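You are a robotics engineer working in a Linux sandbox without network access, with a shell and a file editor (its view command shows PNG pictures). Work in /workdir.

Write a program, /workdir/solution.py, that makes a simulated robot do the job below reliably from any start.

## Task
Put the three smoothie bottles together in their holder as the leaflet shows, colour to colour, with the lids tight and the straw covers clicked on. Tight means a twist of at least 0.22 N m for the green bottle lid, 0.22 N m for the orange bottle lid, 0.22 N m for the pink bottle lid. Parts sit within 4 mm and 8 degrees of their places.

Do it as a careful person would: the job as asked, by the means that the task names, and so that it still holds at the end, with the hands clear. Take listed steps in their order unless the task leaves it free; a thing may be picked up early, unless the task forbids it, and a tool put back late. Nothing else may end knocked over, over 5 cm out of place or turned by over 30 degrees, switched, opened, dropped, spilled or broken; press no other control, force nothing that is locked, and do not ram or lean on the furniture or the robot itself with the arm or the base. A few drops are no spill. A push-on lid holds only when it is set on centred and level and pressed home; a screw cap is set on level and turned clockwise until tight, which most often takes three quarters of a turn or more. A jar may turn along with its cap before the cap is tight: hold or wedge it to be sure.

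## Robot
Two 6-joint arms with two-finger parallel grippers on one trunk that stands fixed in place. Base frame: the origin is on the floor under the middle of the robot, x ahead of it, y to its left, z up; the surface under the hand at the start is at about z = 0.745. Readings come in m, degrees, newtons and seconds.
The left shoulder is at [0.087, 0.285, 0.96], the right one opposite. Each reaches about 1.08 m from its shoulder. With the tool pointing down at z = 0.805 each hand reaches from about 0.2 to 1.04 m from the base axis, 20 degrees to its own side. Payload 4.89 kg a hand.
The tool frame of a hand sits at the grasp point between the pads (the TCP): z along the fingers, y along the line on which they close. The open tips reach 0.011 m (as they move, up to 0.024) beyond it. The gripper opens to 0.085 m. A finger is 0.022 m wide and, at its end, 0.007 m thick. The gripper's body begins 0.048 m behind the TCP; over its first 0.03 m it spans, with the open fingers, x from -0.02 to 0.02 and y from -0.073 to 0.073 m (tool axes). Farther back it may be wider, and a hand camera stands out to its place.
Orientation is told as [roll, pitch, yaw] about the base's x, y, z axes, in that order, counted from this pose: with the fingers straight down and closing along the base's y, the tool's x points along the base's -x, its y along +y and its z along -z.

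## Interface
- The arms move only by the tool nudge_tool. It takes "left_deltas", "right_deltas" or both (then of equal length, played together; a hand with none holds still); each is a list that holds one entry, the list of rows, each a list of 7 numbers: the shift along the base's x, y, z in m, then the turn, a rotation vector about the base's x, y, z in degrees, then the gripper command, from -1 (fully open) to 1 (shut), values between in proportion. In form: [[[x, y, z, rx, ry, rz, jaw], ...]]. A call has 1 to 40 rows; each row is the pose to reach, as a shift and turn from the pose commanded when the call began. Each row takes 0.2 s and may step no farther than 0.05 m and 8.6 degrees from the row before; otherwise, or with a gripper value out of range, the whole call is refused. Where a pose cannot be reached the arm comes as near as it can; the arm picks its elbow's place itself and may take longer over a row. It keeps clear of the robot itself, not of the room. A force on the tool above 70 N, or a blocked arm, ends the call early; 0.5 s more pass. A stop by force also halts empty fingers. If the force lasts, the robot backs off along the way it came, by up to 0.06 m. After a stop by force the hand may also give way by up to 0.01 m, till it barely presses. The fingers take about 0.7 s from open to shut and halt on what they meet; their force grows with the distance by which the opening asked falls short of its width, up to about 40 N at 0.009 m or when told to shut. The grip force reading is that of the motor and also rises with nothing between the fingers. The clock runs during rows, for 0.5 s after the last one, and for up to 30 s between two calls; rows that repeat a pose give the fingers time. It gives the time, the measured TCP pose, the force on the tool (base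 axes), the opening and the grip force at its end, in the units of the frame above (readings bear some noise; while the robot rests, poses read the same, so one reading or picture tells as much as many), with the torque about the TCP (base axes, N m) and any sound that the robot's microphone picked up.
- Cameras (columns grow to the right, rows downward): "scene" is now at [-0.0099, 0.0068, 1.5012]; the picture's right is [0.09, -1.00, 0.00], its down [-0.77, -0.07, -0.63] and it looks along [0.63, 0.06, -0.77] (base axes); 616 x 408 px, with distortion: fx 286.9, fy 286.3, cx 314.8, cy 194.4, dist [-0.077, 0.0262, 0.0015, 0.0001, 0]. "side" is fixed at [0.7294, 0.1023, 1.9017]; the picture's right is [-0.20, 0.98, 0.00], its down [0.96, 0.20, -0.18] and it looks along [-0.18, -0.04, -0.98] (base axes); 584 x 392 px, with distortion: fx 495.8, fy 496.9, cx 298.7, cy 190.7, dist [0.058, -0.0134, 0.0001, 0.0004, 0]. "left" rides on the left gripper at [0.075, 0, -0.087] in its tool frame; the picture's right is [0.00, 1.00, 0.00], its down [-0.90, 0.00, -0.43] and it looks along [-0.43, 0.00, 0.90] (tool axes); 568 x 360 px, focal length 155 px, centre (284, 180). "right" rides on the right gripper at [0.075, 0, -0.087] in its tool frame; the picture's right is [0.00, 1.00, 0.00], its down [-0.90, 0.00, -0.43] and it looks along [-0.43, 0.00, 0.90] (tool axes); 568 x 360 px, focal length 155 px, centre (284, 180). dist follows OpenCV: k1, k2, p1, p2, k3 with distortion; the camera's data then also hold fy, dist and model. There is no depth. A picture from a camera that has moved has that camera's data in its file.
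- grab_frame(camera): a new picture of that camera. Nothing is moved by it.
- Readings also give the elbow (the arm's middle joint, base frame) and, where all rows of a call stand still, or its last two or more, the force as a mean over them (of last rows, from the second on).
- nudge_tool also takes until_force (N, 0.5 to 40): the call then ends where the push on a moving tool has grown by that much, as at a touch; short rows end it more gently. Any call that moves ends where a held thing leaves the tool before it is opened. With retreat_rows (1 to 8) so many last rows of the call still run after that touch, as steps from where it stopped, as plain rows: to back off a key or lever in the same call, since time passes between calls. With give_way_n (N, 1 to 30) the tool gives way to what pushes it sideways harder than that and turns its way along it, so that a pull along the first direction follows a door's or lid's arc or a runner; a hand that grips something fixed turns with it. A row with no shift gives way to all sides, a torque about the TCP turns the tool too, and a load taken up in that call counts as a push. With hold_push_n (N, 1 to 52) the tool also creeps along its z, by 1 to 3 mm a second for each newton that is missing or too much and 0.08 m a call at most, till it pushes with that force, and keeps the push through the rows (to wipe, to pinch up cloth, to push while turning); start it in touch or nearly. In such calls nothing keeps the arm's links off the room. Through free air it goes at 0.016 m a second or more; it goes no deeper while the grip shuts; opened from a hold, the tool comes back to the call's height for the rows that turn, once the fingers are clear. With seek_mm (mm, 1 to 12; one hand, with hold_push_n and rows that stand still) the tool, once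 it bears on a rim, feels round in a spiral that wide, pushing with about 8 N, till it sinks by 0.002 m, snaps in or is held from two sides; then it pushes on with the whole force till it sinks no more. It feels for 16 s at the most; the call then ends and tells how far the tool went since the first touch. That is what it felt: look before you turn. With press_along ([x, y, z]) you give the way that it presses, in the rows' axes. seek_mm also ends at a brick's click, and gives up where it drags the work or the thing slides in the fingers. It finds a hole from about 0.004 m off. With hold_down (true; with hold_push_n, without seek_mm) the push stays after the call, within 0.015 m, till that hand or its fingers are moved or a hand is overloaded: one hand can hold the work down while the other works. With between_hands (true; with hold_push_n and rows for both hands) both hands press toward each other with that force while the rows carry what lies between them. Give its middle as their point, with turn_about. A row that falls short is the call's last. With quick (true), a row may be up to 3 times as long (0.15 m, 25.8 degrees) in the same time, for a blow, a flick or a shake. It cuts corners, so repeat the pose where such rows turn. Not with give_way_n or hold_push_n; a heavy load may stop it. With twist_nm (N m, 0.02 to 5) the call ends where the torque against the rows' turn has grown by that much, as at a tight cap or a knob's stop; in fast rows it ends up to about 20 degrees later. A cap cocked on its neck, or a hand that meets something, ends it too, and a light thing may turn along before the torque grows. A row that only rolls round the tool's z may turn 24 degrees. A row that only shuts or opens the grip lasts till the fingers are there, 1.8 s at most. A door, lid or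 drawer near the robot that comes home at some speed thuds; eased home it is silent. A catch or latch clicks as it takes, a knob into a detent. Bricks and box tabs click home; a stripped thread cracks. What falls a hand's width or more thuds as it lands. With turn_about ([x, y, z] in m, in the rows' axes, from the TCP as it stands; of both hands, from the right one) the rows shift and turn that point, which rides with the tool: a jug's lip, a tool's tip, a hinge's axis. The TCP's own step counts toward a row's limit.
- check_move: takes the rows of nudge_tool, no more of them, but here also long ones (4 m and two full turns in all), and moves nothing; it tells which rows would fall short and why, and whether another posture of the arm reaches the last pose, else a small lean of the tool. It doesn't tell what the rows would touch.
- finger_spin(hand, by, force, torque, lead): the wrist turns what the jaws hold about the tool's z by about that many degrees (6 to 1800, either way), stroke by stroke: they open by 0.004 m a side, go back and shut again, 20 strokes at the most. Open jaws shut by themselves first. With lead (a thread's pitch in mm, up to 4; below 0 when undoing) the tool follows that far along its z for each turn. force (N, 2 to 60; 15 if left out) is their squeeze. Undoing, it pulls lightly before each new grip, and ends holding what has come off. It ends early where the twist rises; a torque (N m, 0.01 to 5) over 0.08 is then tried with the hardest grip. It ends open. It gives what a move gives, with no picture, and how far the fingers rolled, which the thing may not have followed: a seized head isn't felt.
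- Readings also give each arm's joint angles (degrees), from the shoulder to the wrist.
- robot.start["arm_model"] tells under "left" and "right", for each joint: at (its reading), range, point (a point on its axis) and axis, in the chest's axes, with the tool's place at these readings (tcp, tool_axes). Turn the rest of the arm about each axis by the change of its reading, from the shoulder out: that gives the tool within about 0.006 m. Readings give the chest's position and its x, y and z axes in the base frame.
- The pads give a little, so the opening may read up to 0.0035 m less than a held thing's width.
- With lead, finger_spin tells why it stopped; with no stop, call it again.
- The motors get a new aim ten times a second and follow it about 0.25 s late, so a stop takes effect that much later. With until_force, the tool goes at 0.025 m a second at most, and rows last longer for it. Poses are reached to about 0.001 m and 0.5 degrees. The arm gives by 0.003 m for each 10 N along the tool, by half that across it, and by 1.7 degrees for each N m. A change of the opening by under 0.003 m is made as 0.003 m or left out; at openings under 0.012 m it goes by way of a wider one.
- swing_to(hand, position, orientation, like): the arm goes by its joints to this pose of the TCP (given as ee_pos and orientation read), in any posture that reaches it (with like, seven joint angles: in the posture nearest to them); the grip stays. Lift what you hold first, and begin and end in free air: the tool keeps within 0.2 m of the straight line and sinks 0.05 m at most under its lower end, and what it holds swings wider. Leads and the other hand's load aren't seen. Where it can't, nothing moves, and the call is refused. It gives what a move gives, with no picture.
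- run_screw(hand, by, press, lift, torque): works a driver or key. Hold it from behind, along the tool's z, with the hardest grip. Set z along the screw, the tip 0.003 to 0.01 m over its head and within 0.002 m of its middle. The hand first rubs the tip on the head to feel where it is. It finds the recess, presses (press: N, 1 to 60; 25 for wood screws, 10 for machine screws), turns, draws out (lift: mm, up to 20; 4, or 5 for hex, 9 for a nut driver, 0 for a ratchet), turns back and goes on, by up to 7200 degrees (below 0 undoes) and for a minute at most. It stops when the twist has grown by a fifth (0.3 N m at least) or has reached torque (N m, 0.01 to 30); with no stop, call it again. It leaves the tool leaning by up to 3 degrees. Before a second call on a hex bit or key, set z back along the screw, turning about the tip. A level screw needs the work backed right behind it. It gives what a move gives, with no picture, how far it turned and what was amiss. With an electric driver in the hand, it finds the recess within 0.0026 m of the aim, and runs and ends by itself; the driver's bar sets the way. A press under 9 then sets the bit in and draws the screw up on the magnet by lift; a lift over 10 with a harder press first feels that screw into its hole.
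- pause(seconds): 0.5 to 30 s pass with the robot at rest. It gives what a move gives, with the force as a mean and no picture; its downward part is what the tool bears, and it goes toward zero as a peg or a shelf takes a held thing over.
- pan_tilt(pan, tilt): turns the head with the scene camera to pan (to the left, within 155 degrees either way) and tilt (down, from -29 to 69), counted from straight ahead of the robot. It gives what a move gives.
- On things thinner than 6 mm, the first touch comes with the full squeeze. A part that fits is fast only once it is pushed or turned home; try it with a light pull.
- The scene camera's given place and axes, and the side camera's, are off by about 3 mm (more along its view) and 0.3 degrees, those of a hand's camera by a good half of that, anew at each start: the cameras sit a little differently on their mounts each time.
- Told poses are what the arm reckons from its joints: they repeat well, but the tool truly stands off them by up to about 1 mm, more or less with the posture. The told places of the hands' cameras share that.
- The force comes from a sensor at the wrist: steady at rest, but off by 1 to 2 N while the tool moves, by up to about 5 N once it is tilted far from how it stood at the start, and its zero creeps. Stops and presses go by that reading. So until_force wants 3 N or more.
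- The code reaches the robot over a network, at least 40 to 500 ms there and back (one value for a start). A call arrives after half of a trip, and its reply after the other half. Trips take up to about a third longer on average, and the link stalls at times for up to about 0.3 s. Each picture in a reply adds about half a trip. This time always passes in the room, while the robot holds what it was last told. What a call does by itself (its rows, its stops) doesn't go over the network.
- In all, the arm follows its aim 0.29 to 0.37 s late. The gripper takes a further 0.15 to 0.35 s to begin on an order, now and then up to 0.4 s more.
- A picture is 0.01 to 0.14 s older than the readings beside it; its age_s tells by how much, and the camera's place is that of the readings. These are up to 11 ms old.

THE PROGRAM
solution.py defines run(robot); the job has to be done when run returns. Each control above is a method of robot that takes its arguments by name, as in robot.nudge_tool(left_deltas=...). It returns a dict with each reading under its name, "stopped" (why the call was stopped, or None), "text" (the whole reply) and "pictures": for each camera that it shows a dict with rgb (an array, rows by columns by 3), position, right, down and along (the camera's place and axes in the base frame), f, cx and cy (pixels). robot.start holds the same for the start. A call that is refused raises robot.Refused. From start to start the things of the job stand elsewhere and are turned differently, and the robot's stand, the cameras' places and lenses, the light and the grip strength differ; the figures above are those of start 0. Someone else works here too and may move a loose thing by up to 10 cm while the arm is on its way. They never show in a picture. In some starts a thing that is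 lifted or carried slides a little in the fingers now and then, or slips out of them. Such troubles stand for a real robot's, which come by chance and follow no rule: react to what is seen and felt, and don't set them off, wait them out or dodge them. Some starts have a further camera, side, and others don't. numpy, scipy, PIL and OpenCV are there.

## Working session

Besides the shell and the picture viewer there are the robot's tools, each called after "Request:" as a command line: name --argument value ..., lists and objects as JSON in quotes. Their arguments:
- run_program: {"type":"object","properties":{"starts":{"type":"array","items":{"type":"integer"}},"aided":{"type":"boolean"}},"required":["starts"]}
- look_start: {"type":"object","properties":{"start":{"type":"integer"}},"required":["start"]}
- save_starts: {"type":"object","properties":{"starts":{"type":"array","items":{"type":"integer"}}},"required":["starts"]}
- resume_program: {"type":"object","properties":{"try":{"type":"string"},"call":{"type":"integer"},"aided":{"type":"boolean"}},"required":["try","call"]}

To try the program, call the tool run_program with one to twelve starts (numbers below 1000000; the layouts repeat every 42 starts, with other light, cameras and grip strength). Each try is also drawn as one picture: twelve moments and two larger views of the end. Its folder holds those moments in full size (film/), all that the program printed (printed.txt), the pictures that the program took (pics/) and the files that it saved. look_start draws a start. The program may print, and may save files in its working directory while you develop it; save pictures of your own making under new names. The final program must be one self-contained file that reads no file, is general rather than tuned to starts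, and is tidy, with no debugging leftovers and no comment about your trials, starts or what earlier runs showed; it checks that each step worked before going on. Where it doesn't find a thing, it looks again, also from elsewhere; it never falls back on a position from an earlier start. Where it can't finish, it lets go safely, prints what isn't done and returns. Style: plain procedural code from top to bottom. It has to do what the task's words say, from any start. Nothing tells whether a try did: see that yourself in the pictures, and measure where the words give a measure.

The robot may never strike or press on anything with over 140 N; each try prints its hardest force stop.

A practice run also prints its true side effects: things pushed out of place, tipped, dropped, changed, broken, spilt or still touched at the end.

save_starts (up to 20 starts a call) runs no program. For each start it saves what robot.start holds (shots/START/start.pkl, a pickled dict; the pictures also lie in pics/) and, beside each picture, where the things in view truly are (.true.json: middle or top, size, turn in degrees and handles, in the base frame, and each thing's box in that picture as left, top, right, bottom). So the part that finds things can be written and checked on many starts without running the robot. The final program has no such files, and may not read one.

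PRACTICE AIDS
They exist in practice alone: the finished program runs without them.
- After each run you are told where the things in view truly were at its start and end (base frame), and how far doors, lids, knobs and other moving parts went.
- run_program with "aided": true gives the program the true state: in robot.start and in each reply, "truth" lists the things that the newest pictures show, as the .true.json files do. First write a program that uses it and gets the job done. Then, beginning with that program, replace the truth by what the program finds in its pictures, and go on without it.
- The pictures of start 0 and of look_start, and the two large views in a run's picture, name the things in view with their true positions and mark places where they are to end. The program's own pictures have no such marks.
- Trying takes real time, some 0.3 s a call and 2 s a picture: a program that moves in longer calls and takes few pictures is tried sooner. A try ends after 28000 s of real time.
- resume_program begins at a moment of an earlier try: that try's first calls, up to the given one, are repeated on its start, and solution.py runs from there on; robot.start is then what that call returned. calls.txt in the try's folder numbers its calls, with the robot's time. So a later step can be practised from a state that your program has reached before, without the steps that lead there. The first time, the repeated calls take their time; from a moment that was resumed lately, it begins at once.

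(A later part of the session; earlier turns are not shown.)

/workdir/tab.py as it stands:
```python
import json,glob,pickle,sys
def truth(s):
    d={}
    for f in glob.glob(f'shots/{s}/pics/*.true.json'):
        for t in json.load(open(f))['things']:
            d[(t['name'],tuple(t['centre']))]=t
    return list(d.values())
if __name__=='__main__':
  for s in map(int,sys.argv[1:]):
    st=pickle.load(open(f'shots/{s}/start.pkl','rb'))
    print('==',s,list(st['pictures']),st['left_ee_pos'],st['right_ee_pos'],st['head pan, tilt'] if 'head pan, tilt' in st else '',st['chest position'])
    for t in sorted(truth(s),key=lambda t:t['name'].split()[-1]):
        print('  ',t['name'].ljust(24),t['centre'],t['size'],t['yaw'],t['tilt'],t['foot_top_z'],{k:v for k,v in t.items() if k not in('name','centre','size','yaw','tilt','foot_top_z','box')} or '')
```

```bash
cd /workdir; ls -R runs/005_start0 | tr '\n' ' '; tail -n +2 runs/005_start0/printed.txt | cut -c1-400 | head -60; head -c 1500 runs/005_start0/calls.txt
```

```text
runs/005_start0: bot0.pkl bot1.pkl bot2.pkl calls.txt cov0.pkl cov1.pkl film film.png holder.pkl ins0.pkl ins1.pkl ins2.pkl leaf0.pkl leaf1.pkl leaf2.pkl lid0.pkl lid1.pkl pics printed.txt solution.py  runs/005_start0/film: 00_0s.png 01_7s.png 02_14s.png 03_20s.png 04_27s.png 05_33s.png 06_33s.png 07_39s.png 08_47s.png 09_53s.png 10_59s.png 11_61s.png  runs/005_start0/pics: 000_left.json 000_left.png 000_right.json 000_right.png 000_scene.json 000_scene.png 000_side.json 000_side.png 002_right.json 002_right.png 004_right.json 004_right.png 007_right.json 007_right.png 010_right.json 010_right.png 014_right.json 014_right.png 016_right.json 016_right.png 020_right.json 020_right.png 023_right.json 023_right.png 028_left.json 028_left.png 031_left.json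 031_left.png 036_left.json 036_left.png 041_left.json 041_left.png 043_left.json 043_left.png 047_left.json 047_left.png move right [ 0.62 -0.02  1.05] err [ 0.4 -0.7  0.1] 0.3 F [1.2, -1.6, 3.9] T [0.19, 0.44, 0.13] op 0.0853 0.0 None [30.9, 17.4, 0.0, 101.2, 154.2, 109.1, 24.8] t 2.0 1.7 []
t: 2.0
left_ee_pos: [0.6746, 0.4042, 1.0736]
left_orientation: [0.0, 0.0, 0.1]
left_ft_force: [0.0, -0.1, -0.3]
left_ft_torque: [0.0, 0.01, 0.0]
left_opening: 0.0853
left_grasp_force: 0.0
left_joint angles: [-11.1, 15.2, 0.0, 82.8, 98.0, 90.0, -11.0]
left_elbow: [0.1708, 0.435, 1.3699]
right_ee_pos: [0.6204, -0.0207, 1.0501]
right_orientation: [0.2, -39.8, -0.1]
right_ft_force: [1.2, -1.6, 3.9]
right_ft_torque: [0.19, 0.44, 0.13]
right_opening: 0.0853
right_grasp_force: 0.0
right_joint angles: [30.9, 17.4, 0.0, 101.2, 154.2, 109.1, 24.8]
right_elbow: [0.166, -0.3491, 1.3649]
right joints allow a turn about the tool's z of: [150.0, -200.0]
chest position: [0.0001, -0.0001, 0.96]
chest axes: [[1.0, 0.0, 0.0], [0.0, 1.0, 0.0], [0.0, 0.0, 1.0]]
head pan, tilt: [5.1, 50.7]
dict_keys(['stopped', 'text', 't', 'left_ee_pos', 'left_orientation', 'left_ft_force', 'left_ft_torque', 'left_opening', 'left_grasp_force', 'left_joint angles', 'left_elbow', 'right_ee_pos', 'right_orientation', 'right_ft_force', 'right_ft_torque', 'right_opening', 'right_grasp_force', 'right_joint angles', 'right_elbow', "right joints allow a turn about the tool's z of", 'chest position', 'chest
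grab right leaf0 1.2
taken
dict_keys(['stopped', 'text', 'taken', 'truth', 'pictures'])
move right [ 0.8  -0.03  1.02] err [ 0.   0.4 -0.2] 0.5 F [1.3, -1.3, 3.9] T [0.2, 0.44, 0.1] op 0.0853 0.0 None [22.3, 36.6, 0.0, 74.1, 143.9, 102.8, 18.2] t 4.5 2.1 []
grab right leaf1 0.9
move right [0.8  0.12 1.02] err [-0.8  0.  -0.1] 0.3 F [1.2, -1.2, 4.3] T [0.18, 0.45, 0.1] op 0.0853 0.1 None [32.5, 49.7, 0.0, 50.1, 130.4, 108.1, 27.8] t 6.8 1.4 []
grab right leaf2 1.2
move right [0.6  0.02 1.02] err [0.8 0.2 0.9] 0.3 F [-0.5, 0.4, -0.3] T [-0.05, -0.05, 0.0] op 0.0853 0.2 None [28.0, 28.0, 0.0, 72.7, 100.6, 89.7, 27.8] t 9.4 2.0 []
move right [0.58 0.02 0.87] err [-0.2 -0.1 -0.6] 0.3 F [0.2, 0.8, 1.0] T [-0.12, 0.03, 0.01] op 0.0853 0.1 None [28.9, 33.2, 0.0, 88.2, 121.5, 89.9, 29.1] t 11.3 1.4 []
grab right holder 0.9
move right [ 0.556 -0.199  0.87 ] err [-0.1 -0.1 -0.3] 0.3 F [0.0, 0.3, -0.2] T [-0.06, 0.01, -0.01] op 0.0853 0.1 None [9.8, 17.4, 0.0, 113.0, 130.5, 90.2, 10.0] t 14.0 1.9 []
move right [ 0.556 -0.199  0.82 ] err [ 0.1 -0.2  0.8] 0.4 F [0.0, 0.7, -0.1] T [-0.11, -0.01, 0.01] op 0.0853 0.0 None [9.8, 22.5, 0.0, 115.3, 137.8, 90.2, 9.5] t 15.5 2.2 []
grab right lid0 0.9
move right [ 0.62  -0.199  0.82 ] err [-0.1  0.  -0.9] 0.4 F [0.0, -0.4, 0.1] T [0.04, 0.0, 0.0] op 0.0853 0.2 None [8.6, 28.7, 0.0, 105.2, 133.9, 89.7, 8.8] t 17.4 1.8 []
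grab right lid1 1.0
move right [ 0.556 -0.406  0.85 ] err [-0.3  0.5  0.1] 0.4 F [0.1, 0.7, 0.6] T [-0.12, 0.03, 0.0] op 0.0853 0.0 None [-14.0, 14.1, 0.0, 121.4, 135.3, 90.0, -14.3] t 20.0 2.2 []
move right [ 0.556 -0.406  0.79 ] err [ 0.2 -0.1  0.7] 0.1 F [-0.1, 0.3, -1.0] T [-0.03, -0.02, -0.01] op 0.0853 0.0 None [-14.0, 21.5, 0.0, 123.9, 145.2, 90.1, -13.9] t 21.5 2.0 []
grab right cov0 0.9
move right [ 0.556 -0.406  0.79 ] err [ 0.1  2.  -0.9] 8.4 F [-0.1, 0.0, 0.3] T [-0.02, -0.01, 0.0] op 0.0853 0.1 None [-13.7, 21.7, 0.0, 123.8, 145.2, 90.1, -175.3] t 27.2 5.3 []
grab right cov1 1.2
move right [ 0.556 -0.406  1.   ] err [0.6 0.5 0.2] 0.2 F [0.9, 0.4, 0.0] T [-0.08, 0.13, 0.0] op 0.0853 0.1 None [-13.9, 1.7, 0.0, 109.6, 111.5, 90.2, -13.9] t 32.9 4.6 []
move left [0.613 0.255 0.95 ] err [-1.   0.3 -0.3] 0.1 F [0.3, -0.2, 0.2] T [0.04, 0.07, -0.01] op 0.0853 0.0 None [3.2, 15.2, 0.0, 101.9, 117.1, 90.1, 3.3] t 35.2 3.0 []
move left [0.613 0.255 0.81 ] err [ 0.9 -0.3 -0.1] 0.1 F [0.1, -0.2, 0.5] T [0.03, 0.02, -0.01] op 0.0853 0.0 None [3.2, 27.2, 0.0, 109.7, 136.9, 90.0, 3.3] t 37.1 1.8 []
grab left ins0 1.0
move left [0.66  0.255 0.81 ] err [-0.2  0.4  0.3] 0.1 F [0.0, -0.2, -0.3] T [0.03, 0.0, 0.0] op 0.0853 0.0 None [2.9, 31.6, 0.0, 101.8, 133.4, 90.0, 3.0] t 39.0 1.2 []
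grab left ins1 1.3
move left [0.66  0.255 0.95 ] err [-0.4 -0.4  0.4] 0.4 F [0.1, -0.3, -0.6] T [0.04, 0.02, -0.01] op 0.0853 0.0 None [3.0, 20.9, 0.0, 93.9, 114.8, 90.0, 2.6] t 41.2 1.8 []
move left [0.8   0.339 0.95 ] err [ 0.8  0.4 -0.3] 0.2 F [-0.4, -0.8, -0.3] T [0.1, -0.06, 0.0] op 0.0853 0.1 None [-4.2, 37.1, 0.0, 68.7, 105.7, 89.9, -4.1] t 43.3 2.1 []
move left [0.8   0.339 0.8  ] err [ 0.1 -0.1  0.1] 0.2 F [-0.2, -0.1, 0.0] T [0.01, -0.01, 0.0] op 0.0853 0.0 None [-4.1, 45.7, 0.0, 77.5, 123.2, 90.0, -94.3] t 46.8 3.5 []
grab left ins2 1.3
move left [0.8   0.339 0.95 ] err [-0.3 -0.6  0.2] 0.4 F [-0.1, -0.6, -0.8] T [0.09, 0.0, -0.02] op 0.0853 0.0 None [-4.0, 36.7, 0.0, 69.4, 106.5, 90.3, -3.9] t 50.7 2.8 []
move left [0.682 0.442 0.95 ] err [-0.2  0.8 -0.6] 0.3 F [0.1, -0.8, -0.7] T [0.12, 0.0, 0.03] op 0.0853 0.0 None [-14.6, 21.1, 0.0, 93.8, 114.7, 89.8, -14.5] t 52.5 1.9 []
move left [0.682 0.442 0.9  ] err [-0.1 -0.5  0.2] 0.3 F [-0.4, -0.7, 0.0] T [0.11, -0.04, 0.03] op 0.0853 0.1 None [-14.5, 24.2, 0.0, 97.3, 121.2, 89.8, -14.4] t 54.0 1.8 []
grab left bot0 1.1
move left [0.633 0.496 0.9  ] err [0.2 0.  0.1] 0.4 F [0.5, -0.6, 0.0] T [0.07, 0.06, -0.02] op 0.0853 0.0 None [-20.9, 18.8, 0.0, 105.4, 124.6, 90.2, -20.8] t 55.9 1.6 []
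grab left bot1 1.0
move left [0.715 0.139 1.   ] err [-0.1 -0.4 -0.8] 0.5 F [-0.2, -0.3, -0.3] T [0.05, -0.01, -0.01] op 0.0853 0.0 None [12.4, 30.9, 0.0, 71.3, 101.9, 90.1, 12.0] t 59.5 3.6 []
1 2.0 s nudge_tool
2 2.3 s grab_frame
3 4.5 s nudge_tool
4 4.8 s grab_frame
5 6.8 s nudge_tool
6 7.0 s grab_frame
7 9.4 s nudge_tool
8 11.3 s nudge_tool
9 11.6 s grab_frame
10 14.0 s nudge_tool
11 15.5 s nudge_tool
12 15.7 s grab_frame
13 17.4 s nudge_tool
14 17.6 s grab_frame
15 20.0 s nudge_tool
16 21.5 s nudge_tool
17 21.8 s grab_frame
18 27.2 s nudge_tool
19 27.5 s grab_frame
20 32.9 s nudge_tool
21 35.2 s nudge_tool
22 37.1 s nudge_tool
23 37.4 s grab_frame
24 39.0 s nudge_tool
25 39.2 s grab_frame
26 41.2 s nudge_tool
27 43.3 s nudge_tool
28 46.8 s nudge_tool
29 47.1 s grab_frame
30 50.7 s nudge_tool
31 52.5 s nudge_tool
32 54.0 s nudge_tool
33 54.3 s grab_frame
34 55.9 s nudge_tool
35 56.2 s grab_frame
36 59.5 s nudge_tool
37 60.8 s nudge_tool
38 61.0 s grab_frame
```

```bash
cd /workdir; cat > mont.py <<'E'
import cv2,sys,pickle,numpy as np
def load(f):
    if f.endswith('pkl'):
        r=pickle.load(open(f,'rb'))[0]; return list(r['pictures'].values())[0]['rgb'][:,:,::-1].copy()
    return cv2.imread(f)
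def mont(files,out,cols=2,s=1.5,crop=None):
    ims=[]
    for f in files:
        im=load(f) if isinstance(f,str) else f
        if crop: im=im[crop[1]:crop[3],crop[0]:crop[2]]
        im=cv2.resize(im,None,fx=s,fy=s,interpolation=cv2.INTER_CUBIC)
        if isinstance(f,str): cv2.putText(im,f.split('/')[-1][:-4],(5,18),0,.6,(0,255,255),2)
        ims.append(im)
    H=max(i.shape[0] for i in ims); W=max(i.shape[1] for i in ims)
    ims=[cv2.copyMakeBorder(i,0,H-i.shape[0],0,W-i.shape[1],0) for i in ims]
    while len(ims)%cols: ims.append(np.zeros_like(ims[0]))
    cv2.imwrite(out,np.vstack([np.hstack(ims[i:i+cols]) for i in range(0,len(ims),cols)]))
if __name__=='__main__':
    mont(sys.argv[4:],sys.argv[1],int(sys.argv[2]),float(sys.argv[3]))
E
python3 -c "
from mont import *
d='runs/005_start0/'
mont([load(d+n+'.pkl')[::-1,::-1] for n in ('leaf1','leaf2')],'v/a.jpg',1,2.6,(0,60,568,360))
mont([d+n+'.pkl' for n in ('holder','lid0','lid1','cov0','cov1','ins0','ins1','ins2','bot0','bot1','bot2')],'v/b.jpg',3,1.8,(114,20,454,260))
"
```

```text
(no output)
```

View /workdir/v/a.jpg

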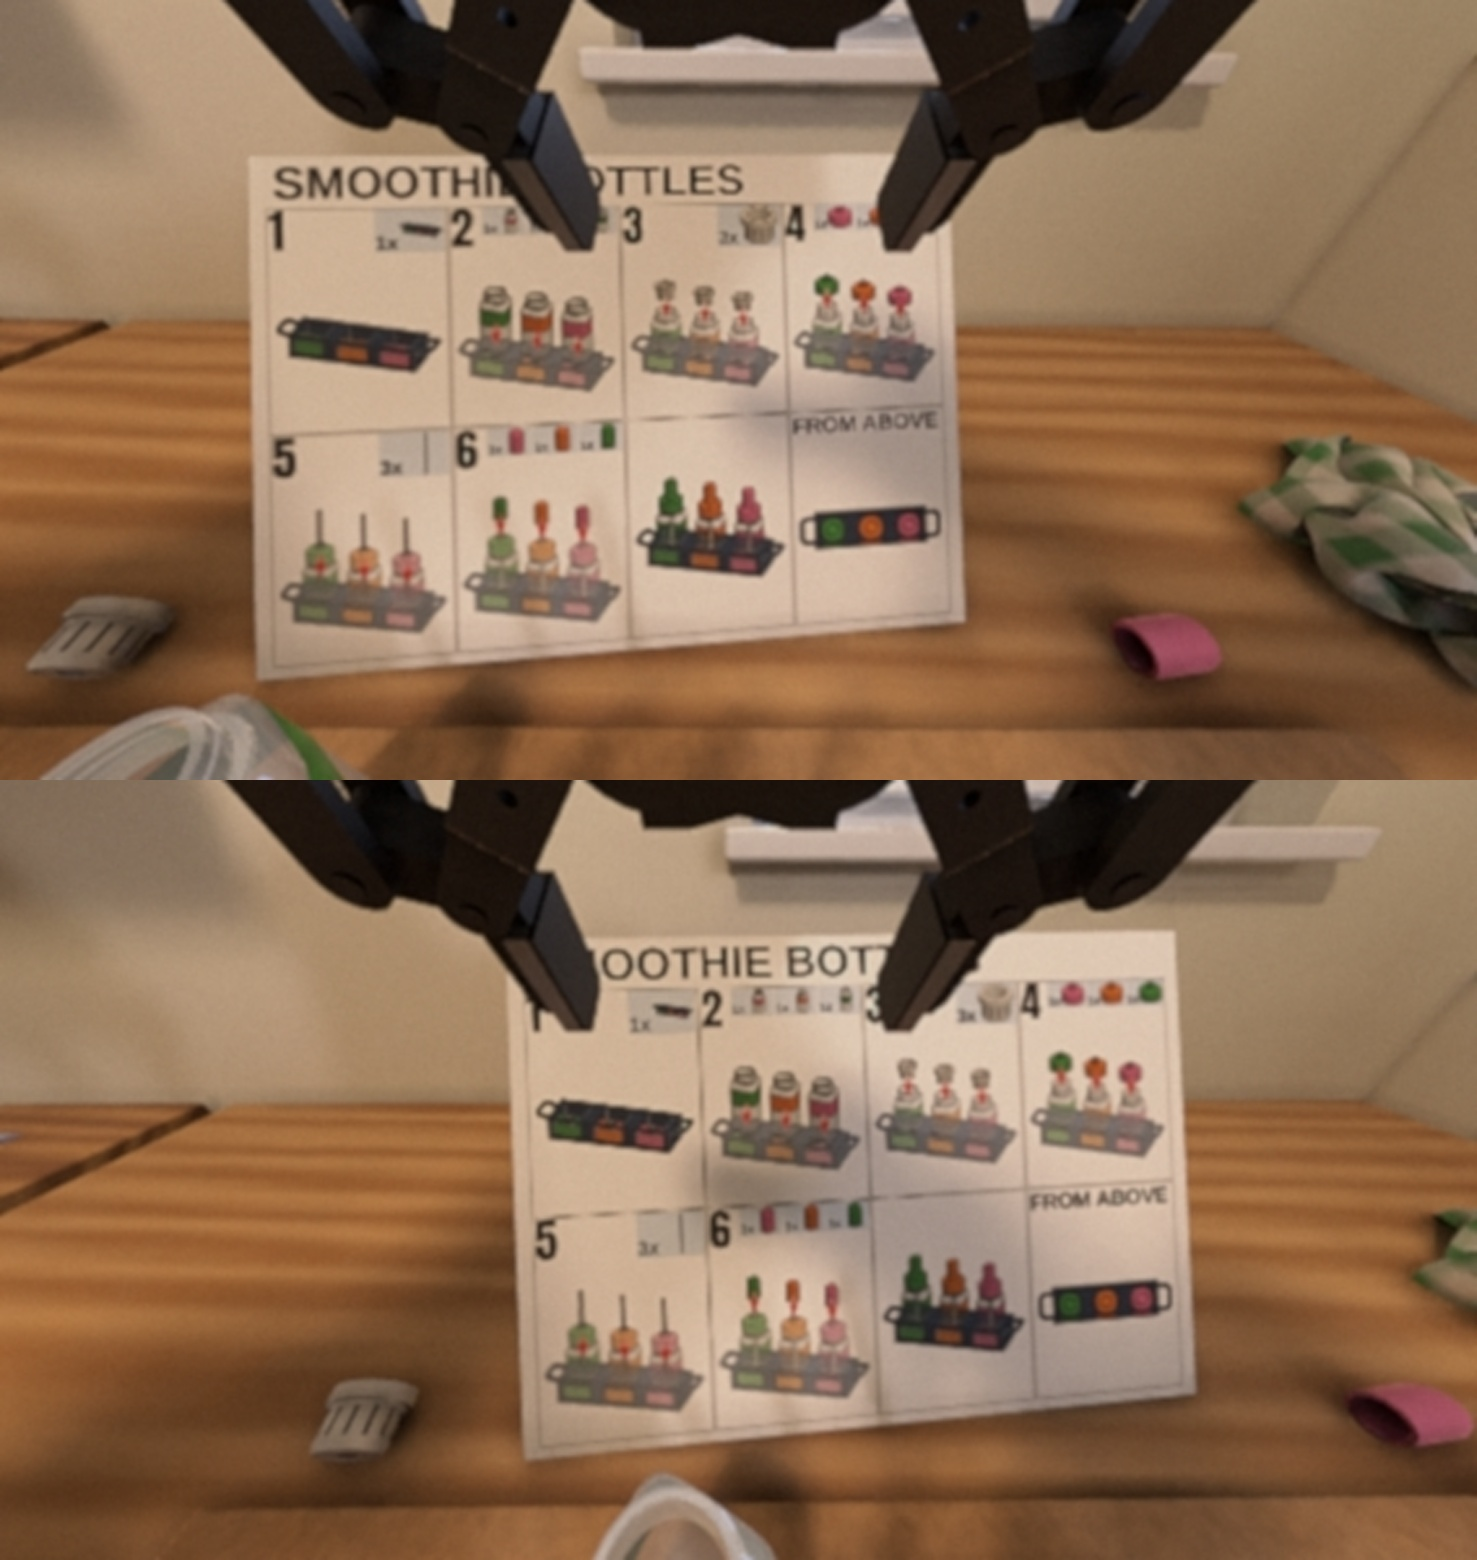

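View /workdir/v/b.jpg

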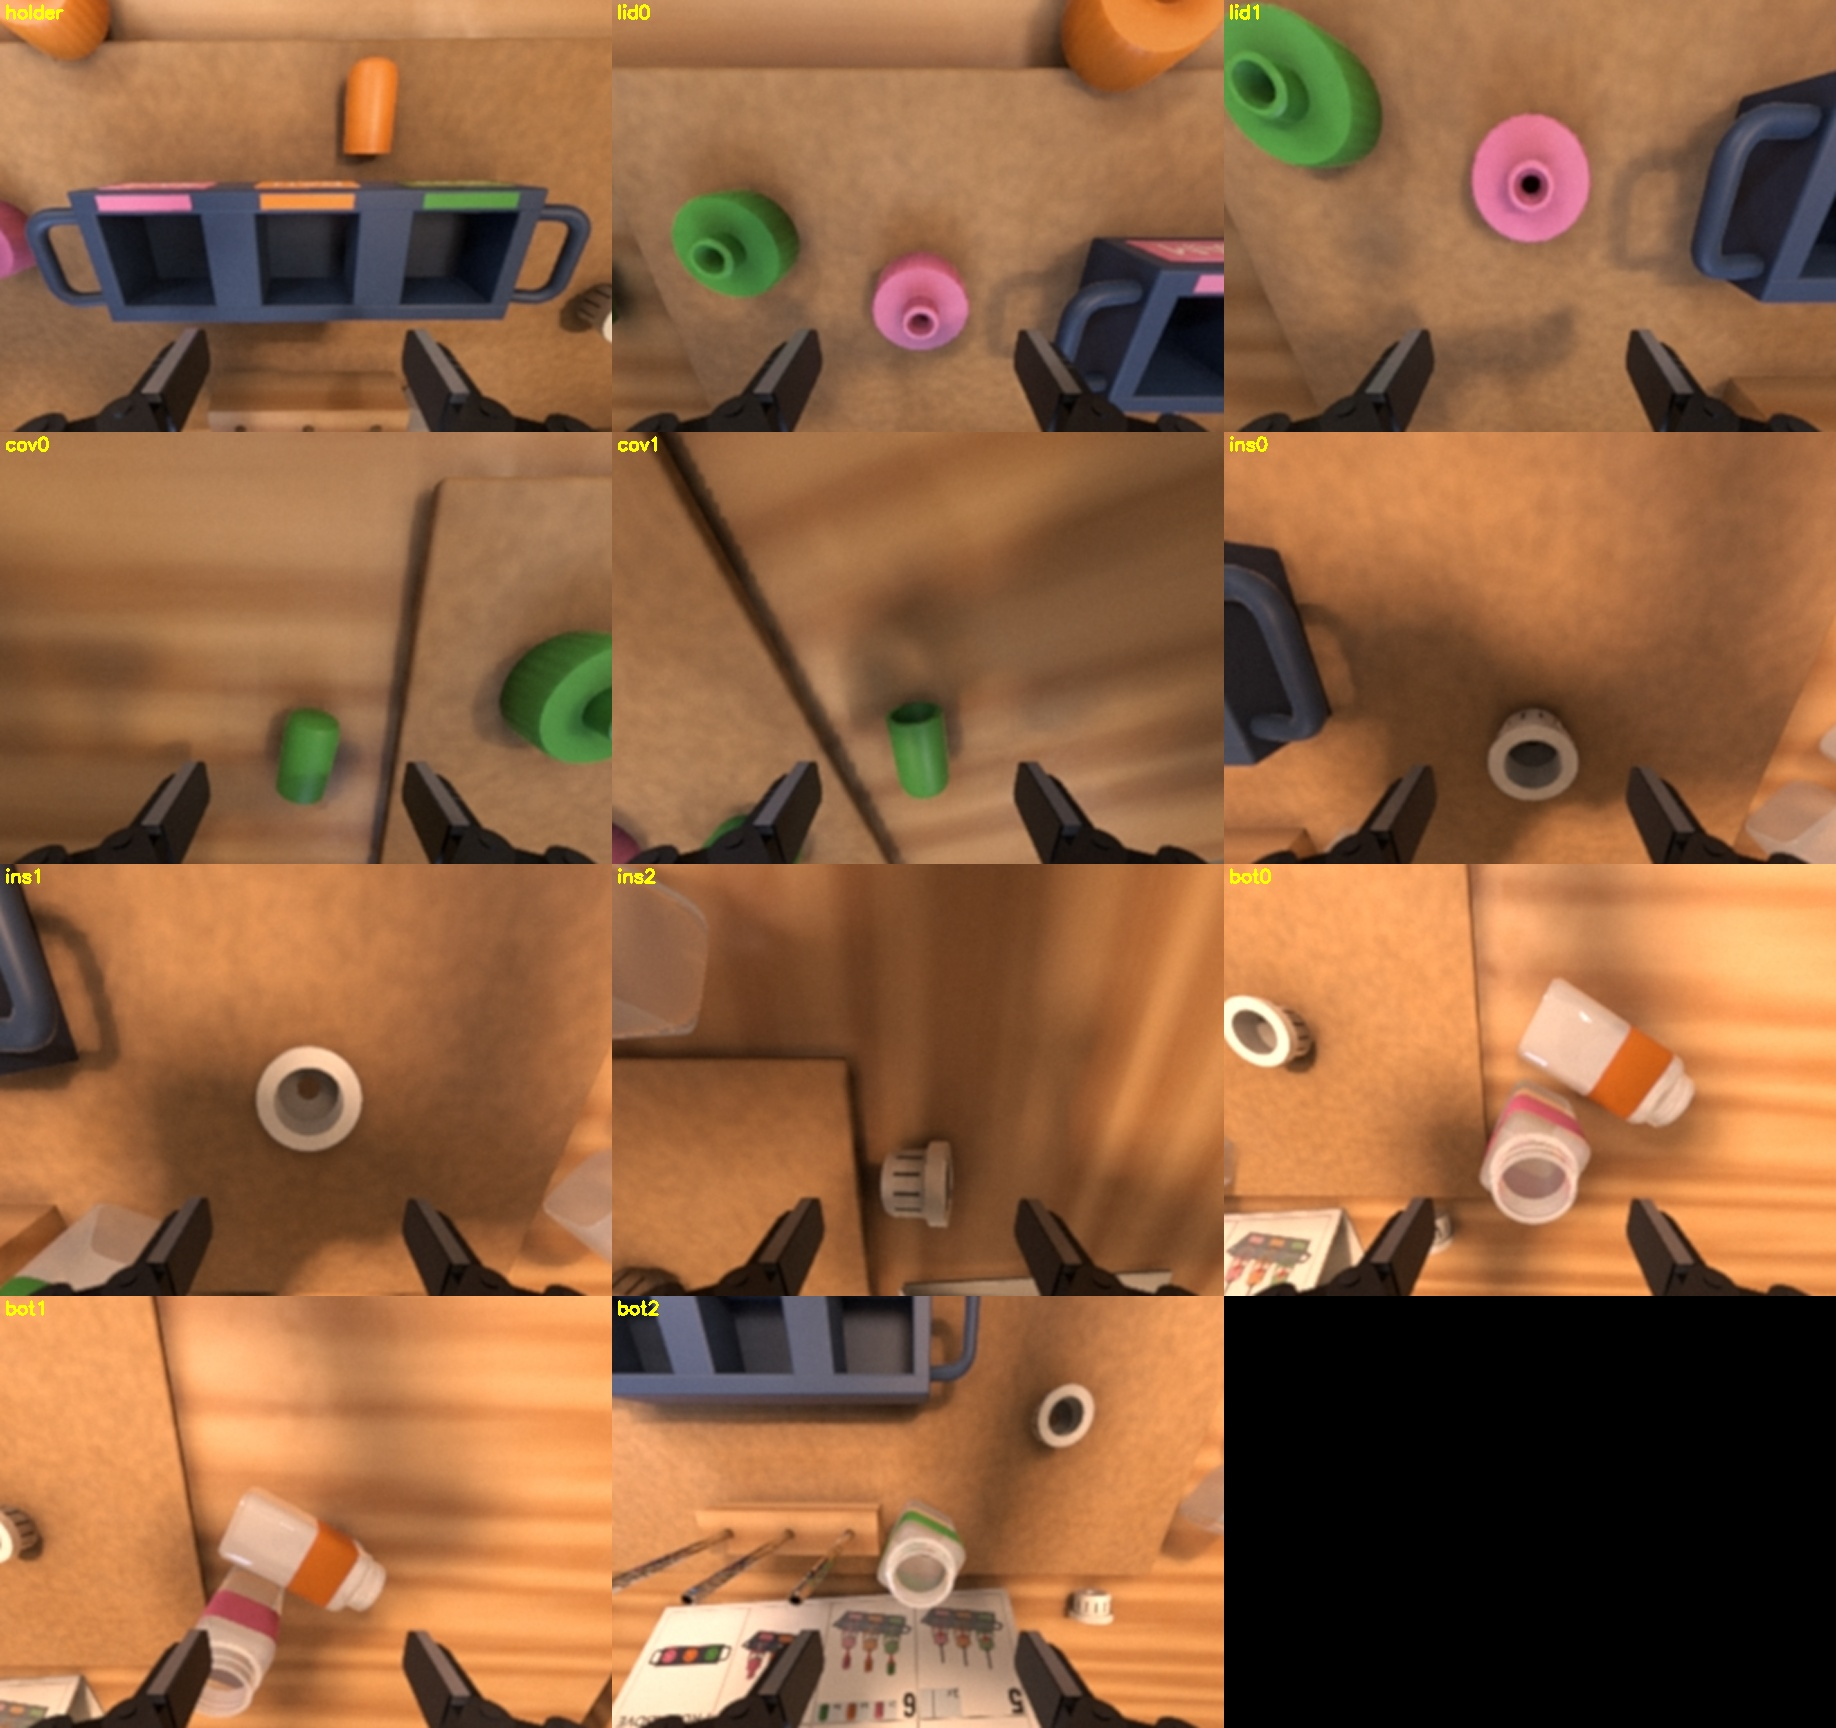

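```bash
cd /workdir; python3 tab.py 36 34; cat > base0.py <<'E'
import numpy as np, cv2, pickle, time
from scipy.spatial.transform import Rotation as Rot
R0=np.diag([-1.,1,-1])
class S: pass
def rv(v): return Rot.from_rotvec(v,degrees=True).as_matrix()
def Rz(a): return rv([0,0,a])
def Ry(a): return rv([0,a,0])
def Rx(a): return rv([a,0,0])
def init(robot):
    S.robot=robot; S.r=robot.start; S.jaw={'left':-1,'right':-1}; S.cmd={h:pose(h) for h in S.jaw}
def pose(h):
    return np.array(S.r[h+'_ee_pos']), Rot.from_euler('xyz',S.r[h+'_orientation'],degrees=True).as_matrix()@R0
def jaw_of(w): return float(np.clip(1-2*w/0.085,-1,1))
STD=('left_','right_','t:','chest','head','right joints','left joints')
def show(h,tag=''):
    r=S.r
    print(tag,h,r[h+'_ee_pos'],r[h+'_orientation'],'F',r[h+'_ft_force'],'T',r[h+'_ft_torque'],'op',r[h+'_opening'],r[h+'_grasp_force'],'t',r['t'],[l for l in r['text'].split('\n') if not l.startswith(STD)] or '')
def move(h,p=None,R=None,jaw=None,step=0.04,astep=8,hold=1,n=1,tag='',**kw):
    p0,Ra=S.cmd[h]
    p=p0 if p is None else np.array(p,float); R=Ra if R is None else R
    if jaw is not None: S.jaw[h]=jaw
    d=p-p0; w=Rot.from_matrix(R@Ra.T).as_rotvec(degrees=True)
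    n=int(max(n,np.ceil(np.linalg.norm(d)/step),np.ceil(np.linalg.norm(w)/astep)))
    rows=[[*map(float,d*(i+1)/n),*map(float,w*(i+1)/n),S.jaw[h]] for i in range(n)]
    rows+=[rows[-1]]*hold
    assert len(rows)<=40
    S.r=S.robot.nudge_tool(**{h+'_deltas':[rows]},**kw)
    p1,R1=pose(h)
    S.cmd[h]=(p,R) if not (S.r['stopped'] or 'hold_push_n' in kw) else (p1,R1)
    show(h,tag+' err %s %.1f'%(((p1-p)*1000).round(1),np.degrees(Rot.from_matrix(R1@R.T).magnitude())))
    return S.r
def rel(h,d,**kw): return move(h,S.cmd[h][0]+np.array(d),**kw)
def grab(c,name=None):
    r=S.robot.grab_frame(camera=c)
    if name: pickle.dump((r,S.r),open(name+'.pkl','wb'))
    return r
def tr(name,c='side'):
    L=[t for t in grab(c)['truth'] if name in t['name']]
    print('TRUTH',[(t['name'],t['centre'],t['yaw'],t['tilt']) for t in L]); return L
E
cat base0.py > solution.py; cat >> solution.py <<'E'
def run(robot):
    init(robot)
    T=robot.start['truth']
    def get(n): return [t for t in T if n in t['name']]
    st=np.mean([t['centre'] for t in get('steel')],0); H=st-[0.145,0,0]
    pk=np.array([H[0],H[1]+0.08,0])
    Z=lambda p,z: np.array([p[0],p[1],z])
    move('right',[H[0]-0.03,H[1]-0.25,1.1],R0)
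    # bottle
    b=get('pink smoothie')[0]; yaw=(b['yaw']%90); c=b['centre']
    if yaw<45: yaw+=0
    move('left',Z(c,1.0),Rz(yaw)@R0)
    move('left',Z(c,c[2]+0.08)); rel('left',[0,0,0],tag='still'); rel('left',[0,0,0],tag='still',hold=4)
    for k in range(3):
        rel('left',S.cmd['left'][0]*0+Z(c,c[2]+0.08)-pose('left')[0],tag='corr %s'%Z(c,c[2]+0.08))
    grab('left','b0')
    move('left',Z(c,c[2]+0.025),until_force=5)
    move('left',jaw=1,tag='grip'); grab('left','b1')
    move('left',Z(c,0.93),tag='lift',hold=3); grab('left','b2')
    pk=np.array([H[0],H[1]-0.08,0])
    move('left',Z(pk,0.93),Rz(90)@R0); move('left',Z(pk,0.905)); grab('left','b3'); tr('pink smoothie')
    move('left',Z(pk,0.83),until_force=5,tag='insert'); tr('pink smoothie','left')
    move('left',jaw=jaw_of(0.07)); move('left',Z(pk,0.95)); tr('','left')
    # strainer
    s=min(get('strainer'),key=lambda t:t['centre'][0]); c=s['centre']
    move('left',Z(c,0.95),R0); move('left',Z(c,0.83),jaw=jaw_of(0.06))
    move('left',Z(c,c[2]+0.024),until_force=5)
    move('left',jaw=1,tag='grip'); grab('left','s1')
    move('left',Z(c,0.95),tag='lift',hold=3); grab('left','s2')
    move('left',Z(pk,0.95),Rz(90)@R0); move('left',Z(pk,0.93)); grab('left','s3'); tr('strainer','left')
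    move('left',Z(pk,0.88),until_force=4,tag='insert'); tr('strainer','left')
    move('left',jaw=jaw_of(0.06)); move('left',Z(pk,0.95)); tr('strainer','left'); grab('left','s4')
    move('left',Z(pk+[0,0.25,0],1.05),R0)
    move('left',Z(pk+[0,0.12,0],0.96),Rx(-65)@Rz(-90)@R0,jaw=-1); grab('left','side0')
    move('left',Z(pk+[0,0.2,0],0.96))
    # lid
    s=get('pink bottle lid')[0]; c=s['centre']
    move('right',Z(c,0.95),R0); move('right',Z(c,0.83),jaw=jaw_of(0.07))
    move('right',Z(c,c[2]+0.008),until_force=5)
    move('right',jaw=1,tag='grip'); grab('right','l1')
    move('right',Z(c,0.95),tag='lift',hold=3); grab('right','l2')
    move('right',Z(pk,0.95),Rz(90)@R0); move('right',Z(pk,0.925)); grab('right','l3'); grab('left','l3s'); tr('pink bottle lid','left')
    move('right',Z(pk,0.88),until_force=4,tag='insert'); tr('pink bottle lid','left'); grab('left','l4s')
    for k in range(5):
        move('right',R=Rz(-45)@S.cmd['right'][1],hold_push_n=5,twist_nm=0.3,tag='turn'); tr('pink','left'); tr('holder','side')
        if S.r['stopped']: break
    for k in range(2):
        S.r=robot.finger_spin(hand='right',by=360,force=30,torque=0.3,lead=3); show('right','spin'); S.cmd['right']=pose('right'); tr('pink','left'); tr('holder','left')
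    grab('left','l5s')
    move('right',jaw=jaw_of(0.07)); rel('right',[0,0,0.08]); grab('left','l6s')
    move('right',Z(pk,1.0),R0,jaw=jaw_of(0.03))
    # straw
    c=min(get('steel'),key=lambda t:t['centre'][1])['centre']
    move('right',Z(c,1.0),R0); move('right',Z(c,0.95)); grab('right','t0')
    move('right',Z(c,0.915),until_force=5)
    move('right',jaw=1,tag='grip'); grab('right','t1')
    move('right',Z(c,0.97),step=0.01,tag='lift',hold=3); grab('right','t2')
    move('right',Z(c,1.09))
    move('right',Z(pk,1.09),hold=3); grab('right','t3'); grab('left','t3s'); tr('steel','left')
    move('right',Z(pk,0.91),until_force=4,tag='insert'); grab('left','t4s');tr('steel','left')
    move('right',jaw=jaw_of(0.03)); rel('right',[0,0,0.08]); grab('left','t5s'); grab('right','t5'); tr('','left')
    move('right',jaw=-1); grab('left','g0')
E
```

```text
== 36 ['scene', 'right', 'left', 'side'] [0.4769, 0.2944, 1.1025] [0.5468, -0.1244, 1.0852] [6.9, 49.7] [-0.0002, 0.0001, 0.9601]
   green smoothie bottle    [0.678, 0.177, 0.819] [0.054, 0.054, 0.124] -80.0 0 [0.757, 0.881] 
   orange smoothie bottle   [0.551, 0.354, 0.819] [0.054, 0.054, 0.124] 174.0 0 [0.757, 0.881] 
   pink smoothie bottle     [0.6, 0.487, 0.807] [0.054, 0.054, 0.124] 21.0 0 [0.745, 0.869] 
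   green straw cover        [0.572, -0.358, 0.759] [0.027, 0.027, 0.044] -47.0 90 [0.74, 0.778] 
   orange straw cover       [0.478, 0.085, 0.771] [0.027, 0.027, 0.044] 41.0 90 [0.755, 0.786] 
   pink straw cover         [0.748, -0.089, 0.771] [0.027, 0.027, 0.044] 121.0 90 [0.751, 0.79] 
   bottle holder            [0.561, 0.07, 0.784] [0.32, 0.08, 0.054] -90.0 0 [0.757, 0.81] 
   strainer insert          [0.759, 0.41, 0.772] [0.042, 0.042, 0.03] -138.0 0 [0.757, 0.787] 
   strainer insert          [0.47, 0.37, 0.772] [0.042, 0.042, 0.03] 36.0 0 [0.757, 0.787] 
   strainer insert          [0.496, 0.446, 0.772] [0.042, 0.042, 0.03] 165.0 0 [0.757, 0.787] 
   green bottle lid         [0.657, -0.339, 0.763] [0.052, 0.052, 0.036] -136.0 0 [0.745, 0.781] 
   orange bottle lid        [0.529, -0.14, 0.775] [0.052, 0.052, 0.036] -52.0 0 [0.757, 0.793] 
   pink bottle lid          [0.45, -0.17, 0.775] [0.052, 0.052, 0.036] -98.0 0 [0.757, 0.793] 
   steel straw              [0.706, 0.125, 0.841] [0.008, 0.008, 0.168] -90.0 0 [0.757, 0.925] 
   steel straw              [0.706, 0.07, 0.841] [0.008, 0.008, 0.168] -90.0 0 [0.757, 0.925] 
   steel straw              [0.706, 0.015, 0.841] [0.008, 0.008, 0.168] -90.0 0 [0.757, 0.925] 
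== 34 ['scene', 'right', 'left', 'side'] [0.5899, 0.5461, 1.0145] [0.5522, -0.0961, 1.0682] [13.7, 52.8] [-0.0, -0.0001, 0.96]
   green smoothie bottle    [0.595, 0.201, 0.819] [0.054, 0.054, 0.124] -168.0 0 [0.757, 0.881] 
   orange smoothie bottle   [0.663, 0.448, 0.819] [0.054, 0.054, 0.124] 28.0 0 [0.757, 0.881] 
   pink smoothie bottle     [0.401, 0.441, 0.819] [0.054, 0.054, 0.124] -97.0 0 [0.757, 0.881] 
   green straw cover        [0.453, -0.25, 0.771] [0.027, 0.027, 0.044] -62.0 90 [0.753, 0.788] 
   orange straw cover       [0.533, 0.085, 0.771] [0.027, 0.027, 0.044] 95.0 90 [0.751, 0.79] 
   pink straw cover         [0.618, -0.127, 0.771] [0.027, 0.027, 0.044] -171.0 90 [0.754, 0.787] 
   bottle holder            [0.461, 0.07, 0.784] [0.32, 0.08, 0.054] -90.0 0 [0.757, 0.81] 
   strainer insert          [0.616, 0.32, 0.772] [0.042, 0.042, 0.03] 141.0 0 [0.757, 0.787] 
   strainer insert          [0.539, 0.364, 0.772] [0.042, 0.042, 0.03] -148.0 0 [0.757, 0.787] 
   strainer insert          [0.354, 0.324, 0.772] [0.042, 0.042, 0.03] 158.0 0 [0.757, 0.787] 
   green bottle lid         [0.532, -0.258, 0.775] [0.052, 0.052, 0.036] -65.0 0 [0.757, 0.793] 
   orange bottle lid        [0.35, -0.112, 0.775] [0.052, 0.052, 0.036] -107.0 0 [0.757, 0.793] 
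   pink bottle lid          [0.511, -0.165, 0.775] [0.052, 0.052, 0.036] -90.0 0 [0.757, 0.793] 
   steel straw              [0.606, 0.125, 0.841] [0.008, 0.008, 0.168] -90.0 0 [0.757, 0.925] 
   steel straw              [0.606, 0.07, 0.841] [0.008, 0.008, 0.168] -90.0 0 [0.757, 0.925] 
   steel straw              [0.606, 0.015, 0.841] [0.008, 0.008, 0.168] -90.0 0 [0.757, 0.925] 
```

Request:
run_program --starts '[36,34]' --aided true

```text
start 36: the program ran to its end; ended at 138 s after 108 calls; force stops 0; side effects: none; picture: runs/006_start36/film.png
truly, at the start (base frame, m): green smoothie bottle middle [0.678, 0.177, 0.819], turned -80.0 degrees; strainer insert middle [0.759, 0.41, 0.772], turned -138.0 degrees; steel straw middle [0.706, 0.125, 0.841], turned -90.0 degrees; orange smoothie bottle middle [0.551, 0.354, 0.819], turned 174.0 degrees; strainer insert middle [0.47, 0.37, 0.772], turned 36.0 degrees; steel straw middle [0.706, 0.07, 0.841], turned -90.0 degrees; pink smoothie bottle middle [0.6, 0.487, 0.807], turned 21.0 degrees; strainer insert middle [0.496, 0.446, 0.772], turned 165.0 degrees; steel straw middle [0.706, 0.015, 0.841], turned -90.0 degrees; green bottle lid middle [0.657, -0.339, 0.763], turned -136.0 degrees; green straw cover middle [0.572, -0.358, 0.759], turned -47.0 degrees; orange bottle lid middle [0.529, -0.14, 0.775], turned -52.0 degrees; orange straw cover middle [0.478, 0.085, 0.771], turned 41.0 degrees; pink bottle lid middle [0.45, -0.17, 0.775], turned -98.0 degrees; pink straw cover middle [0.748, -0.089, 0.771], turned 121.0 degrees; bottle holder middle [0.561, 0.07, 0.784], turned -90.0 degrees
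truly, at the end (base frame, m): green smoothie bottle middle [0.678, 0.177, 0.819], turned -80.0 degrees; strainer insert middle [0.759, 0.41, 0.772], turned -138.0 degrees; steel straw middle [0.706, 0.125, 0.841], turned -90.0 degrees; orange smoothie bottle middle [0.523, 0.268, 0.784], turned 158.0 degrees; steel straw middle [0.706, 0.07, 0.841], turned -90.0 degrees; pink smoothie bottle middle [0.562, -0.043, 0.836], turned 90.0 degrees; strainer insert middle [0.496, 0.446, 0.772], turned 165.0 degrees; steel straw middle [0.558, 0.101, 0.819], turned -134.0 degrees; green bottle lid middle [0.657, -0.339, 0.763], turned -136.0 degrees; green straw cover middle [0.572, -0.358, 0.759], turned -47.0 degrees; orange bottle lid middle [0.529, -0.14, 0.775], turned -52.0 degrees; orange straw cover middle [0.478, 0.085, 0.771], turned 41.0 degrees; pink bottle lid middle [0.561, 0.074, 0.793], turned 152.0 degrees; pink straw cover middle [0.748, -0.089, 0.771], turned 121.0 degrees; bottle holder middle [0.561, 0.07, 0.784], turned -90.0 degrees; cork board middle [0.606, 0.07, 0.773], turned -90.0 degrees
1 t 119.7 
grip err [0.1 0.  0.3] 0.2 right [0.7061, 0.015, 0.9153] [-0.1, 0.1, -0.1] F [0.7, -0.5, 0.2] T [0.09, 0.08, 0.02] op 0.0081 38.7 t 121.4 
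lift err [ 0.1 -0.2  0. ] 0.2 right [0.7061, 0.0148, 0.97] [-0.1, 0.1, -0.1] F [0.4, 0.3, -1.2] T [-0.02, 0.05, -0.04] op 0.0081 38.1 t 124.0 
 err [ 0.   0.1 -0.3] 0.2 right [0.706, 0.0151, 1.0897] [-0.1, 0.1, -0.1] F [0.3, 0.1, -0.5] T [0.02, 0.02, -0.02] op 0.0081 37.7 t 125.8 
 err [-0.2  0.6 -0.3] 0.2 right [0.5608, -0.0094, 1.0897] [-0.1, 0.1, -0.1] F [0.8, 0.1, -0.3] T [0.02, 0.11, 0.0] op 0.0081 37.7 t 127.9 
TRUTH [('steel straw', [0.706, 0.125, 0.841], -90.0, 0), ('steel straw', [0.706, 0.07, 0.841], -90.0, 0), ('steel straw', [0.561, -0.01, 1.015], -90.0, 0)]
insert err [ 0.   0.2 99.9] 0.1 right [0.561, -0.0098, 1.0099] [0.0, 0.1, -0.1] F [0.3, -0.1, 0.0] T [0.13, 0.04, -0.02] op 0.0081 37.7 t 132.4 ["stopped in row 3 (right hand): the force on the tool changed by as much as was asked; the commanded pose now lies on the row's line, as far along as the tool got"]
TRUTH [('steel straw', [0.706, 0.125, 0.841], -90.0, 0), ('steel straw', [0.706, 0.07, 0.841], -90.0, 0), ('steel straw', [0.561, -0.01, 0.936], -90.0, 0)]
 err [0. 0. 0.] 0.1 right [0.561, -0.0098, 1.0099] [-0.1, 0.1, -0.1] F [0.2, -0.5, -0.3] T [0.1, 0.02, -0.03] op 0.0305 0.0 t 134.1 
 err [0.3 0.  0.2] 0.1 right [0.5613, -0.0098, 1.0901] [-0.1, 0.1, -0.1] F [-0.3, -0.1, -0.4] T [0.03, -0.05, -0.03] op 0.0305 0.1 t 135.6 
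TRUTH [('green smoothie bottle', [0.678, 0.177, 0.819], -80.0, 0), ('strainer insert', [0.759, 0.41, 0.772], -138.0, 0), ('steel straw', [0.706, 0.125, 0.841], -90.0, 0), ('orange smoothie bottle', [0.523, 0.268, 0.784], 158.0, 90), ('strainer insert', [0.562, 0.065, 0.783], -66.0, 39), ('steel straw', [0.706, 0.07, 0.841], -90.0, 0), ('pink smoothie bottle', [0.562, -0.043, 0.836], 90.0, 68), ('strainer insert', [0.496, 0.446, 0.772], 165.0, 0), ('steel straw', [0.558, 0.084, 0.825], -133.0, 72), ('green bottle lid', [0.657, -0.339, 0.763], -136.0, 0), ('green straw cover', [0.572, -0.358, 0.759], -47.0, 90), ('orange bottle lid', [0.529, -0.14, 0.775], -52.0, 0), ('orange straw cover', [0.478, 0.085, 0.771], 41.0, 90), ('pink bottle lid', [0.561, 0.074, 0.793], 152.0, 39), ('pink straw cover', [0.748, -0.089, 0.771], 121.0, 90), ('bottle holder', [0.561, 0.07, 0.784], -90.0, 0)]
 err [0.3 0.  0. ] 0.1 right [0.5613, -0.0098, 1.0899] [-0.1, 0.1, -0.1] F [-0.4, -0.1, -0.3] T [0.02, -0.06, -0.03] op 0.0851 0.1 t 137.6

start 34: the program ran to its end; ended at 145 s after 108 calls; force stops 0; side effects: none; picture: runs/006_start34/film.png
truly, at the start (base frame, m): green smoothie bottle middle [0.595, 0.201, 0.819], turned -168.0 degrees; strainer insert middle [0.616, 0.32, 0.772], turned 141.0 degrees; steel straw middle [0.606, 0.125, 0.841], turned -90.0 degrees; orange smoothie bottle middle [0.663, 0.448, 0.819], turned 28.0 degrees; strainer insert middle [0.539, 0.364, 0.772], turned -148.0 degrees; steel straw middle [0.606, 0.07, 0.841], turned -90.0 degrees; pink smoothie bottle middle [0.401, 0.441, 0.819], turned -97.0 degrees; strainer insert middle [0.354, 0.324, 0.772], turned 158.0 degrees; steel straw middle [0.606, 0.015, 0.841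], turned -90.0 degrees; green bottle lid middle [0.532, -0.258, 0.775], turned -65.0 degrees; green straw cover middle [0.453, -0.25, 0.771], turned -62.0 degrees; orange bottle lid middle [0.35, -0.112, 0.775], turned -107.0 degrees; orange straw cover middle [0.533, 0.085, 0.771], turned 95.0 degrees; pink bottle lid middle [0.511, -0.165, 0.775], turned -90.0 degrees; pink straw cover middle [0.618, -0.127, 0.771], turned -171.0 degrees; bottle holder middle [0.461, 0.07, 0.784], turned -90.0 degrees
truly, at the end (base frame, m): green smoothie bottle middle [0.595, 0.201, 0.819], turned -168.0 degrees; strainer insert middle [0.616, 0.32, 0.772], turned 141.0 degrees; steel straw middle [0.606, 0.125, 0.841], turned -90.0 degrees; orange smoothie bottle middle [0.663, 0.448, 0.819], turned 28.0 degrees; strainer insert middle [0.539, 0.364, 0.772], turned -148.0 degrees; steel straw middle [0.606, 0.07, 0.841], turned -90.0 degrees; pink smoothie bottle middle [0.46, -0.042, 0.836], turned -90.0 degrees; steel straw middle [0.462, 0.024, 0.839], turned -99.0 degrees; green bottle lid middle [0.532, -0.258, 0.775], turned -65.0 degrees; green straw cover middle [0.453, -0.25, 0.771], turned -62.0 degrees; orange bottle lid middle [0.35, -0.112, 0.775], turned -107.0 degrees; orange straw cover middle [0.533, 0.085, 0.771], turned 95.0 degrees; pink bottle lid middle [0.459, 0.074, 0.793], turned -159.0 degrees; pink straw cover middle [0.618, -0.127, 0.771], turned -171.0 degrees; bottle holder middle [0.461, 0.07, 0.784], turned -90.0 degrees; cork board middle [0.506, 0.07, 0.773], turned -90.0 degrees
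03 0.2 t 125.4 
grip err [-0.1 -0.1 -0.1] 0.1 right [0.6059, 0.0149, 0.9149] [0.1, -0.1, 0.0] F [0.7, 0.3, 0.3] T [-0.04, 0.11, 0.01] op 0.0081 40.2 t 127.2 
lift err [0.  0.1 0.4] 0.1 right [0.606, 0.0151, 0.9704] [0.1, -0.1, 0.0] F [0.1, -0.1, -0.1] T [0.03, 0.03, -0.01] op 0.0081 40.1 t 129.9 
 err [-0.4 -0.1  0. ] 0.1 right [0.6056, 0.0149, 1.09] [0.1, -0.1, 0.0] F [0.7, -0.5, -0.6] T [0.08, 0.11, -0.01] op 0.0081 39.5 t 131.8 
 err [ 0.  -0.3 -0.2] 0.1 right [0.461, -0.0103, 1.0898] [0.1, -0.1, 0.0] F [0.4, -0.1, 0.1] T [0.03, 0.08, 0.0] op 0.0081 40.1 t 133.9 
TRUTH [('steel straw', [0.606, 0.125, 0.841], -90.0, 0), ('steel straw', [0.606, 0.07, 0.841], -90.0, 0), ('steel straw', [0.461, -0.01, 1.016], -90.0, 0)]
insert err [ 0.1  0.3 99.3] 0.1 right [0.4611, -0.0097, 1.0093] [0.1, -0.1, 0.0] F [0.5, 0.6, 0.2] T [0.01, 0.07, 0.02] op 0.0081 40.2 t 138.7 ["stopped in row 3 (right hand): the force on the tool changed by as much as was asked; the commanded pose now lies on the row's line, as far along as the tool got"]
TRUTH [('steel straw', [0.606, 0.125, 0.841], -90.0, 0), ('steel straw', [0.606, 0.07, 0.841], -90.0, 0), ('steel straw', [0.461, -0.009, 0.935], -90.0, 0)]
 err [-0.1  0.   0.1] 0.0 right [0.461, -0.0097, 1.0094] [0.1, -0.1, 0.0] F [0.7, -0.1, 0.1] T [0.03, 0.11, 0.02] op 0.0303 0.1 t 140.6 
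 err [ 0.  -0.6 -0.3] 0.0 right [0.4611, -0.0103, 1.089] [0.1, -0.1, 0.0] F [0.2, 0.4, 0.1] T [-0.05, 0.03, 0.0] op 0.0303 0.1 t 142.1 
TRUTH [('green smoothie bottle', [0.595, 0.201, 0.819], -168.0, 0), ('strainer insert', [0.616, 0.32, 0.772], 141.0, 0), ('steel straw', [0.606, 0.125, 0.841], -90.0, 0), ('orange smoothie bottle', [0.663, 0.448, 0.819], 28.0, 0), ('strainer insert', [0.539, 0.364, 0.772], -148.0, 0), ('steel straw', [0.606, 0.07, 0.841], -90.0, 0), ('pink smoothie bottle', [0.46, -0.042, 0.836], -90.0, 64), ('strainer insert', [0.463, 0.063, 0.783], 133.0, 49), ('steel straw', [0.462, 0.024, 0.839], -99.0, 64), ('green bottle lid', [0.532, -0.258, 0.775], -65.0, 0), ('green straw cover', [0.453, -0.25, 0.771], -62.0, 90), ('orange bottle lid', [0.35, -0.112, 0.775], -107.0, 0), ('orange straw cover', [0.533, 0.085, 0.771], 95.0, 90), ('pink bottle lid', [0.459, 0.074, 0.793], -159.0, 46), ('pink straw cover', [0.618, -0.127, 0.771], -171.0, 90), ('bottle holder', [0.461, 0.07, 0.784], -90.0, 0)]
 err [ 0.1 -0.5 -0.3] 0.0 right [0.4612, -0.0102, 1.089] [0.1, -0.1, 0.0] F [-0.2, 0.1, 0.2] T [0.01, -0.02, -0.01] op 0.0851 0.1 t 144.5
```

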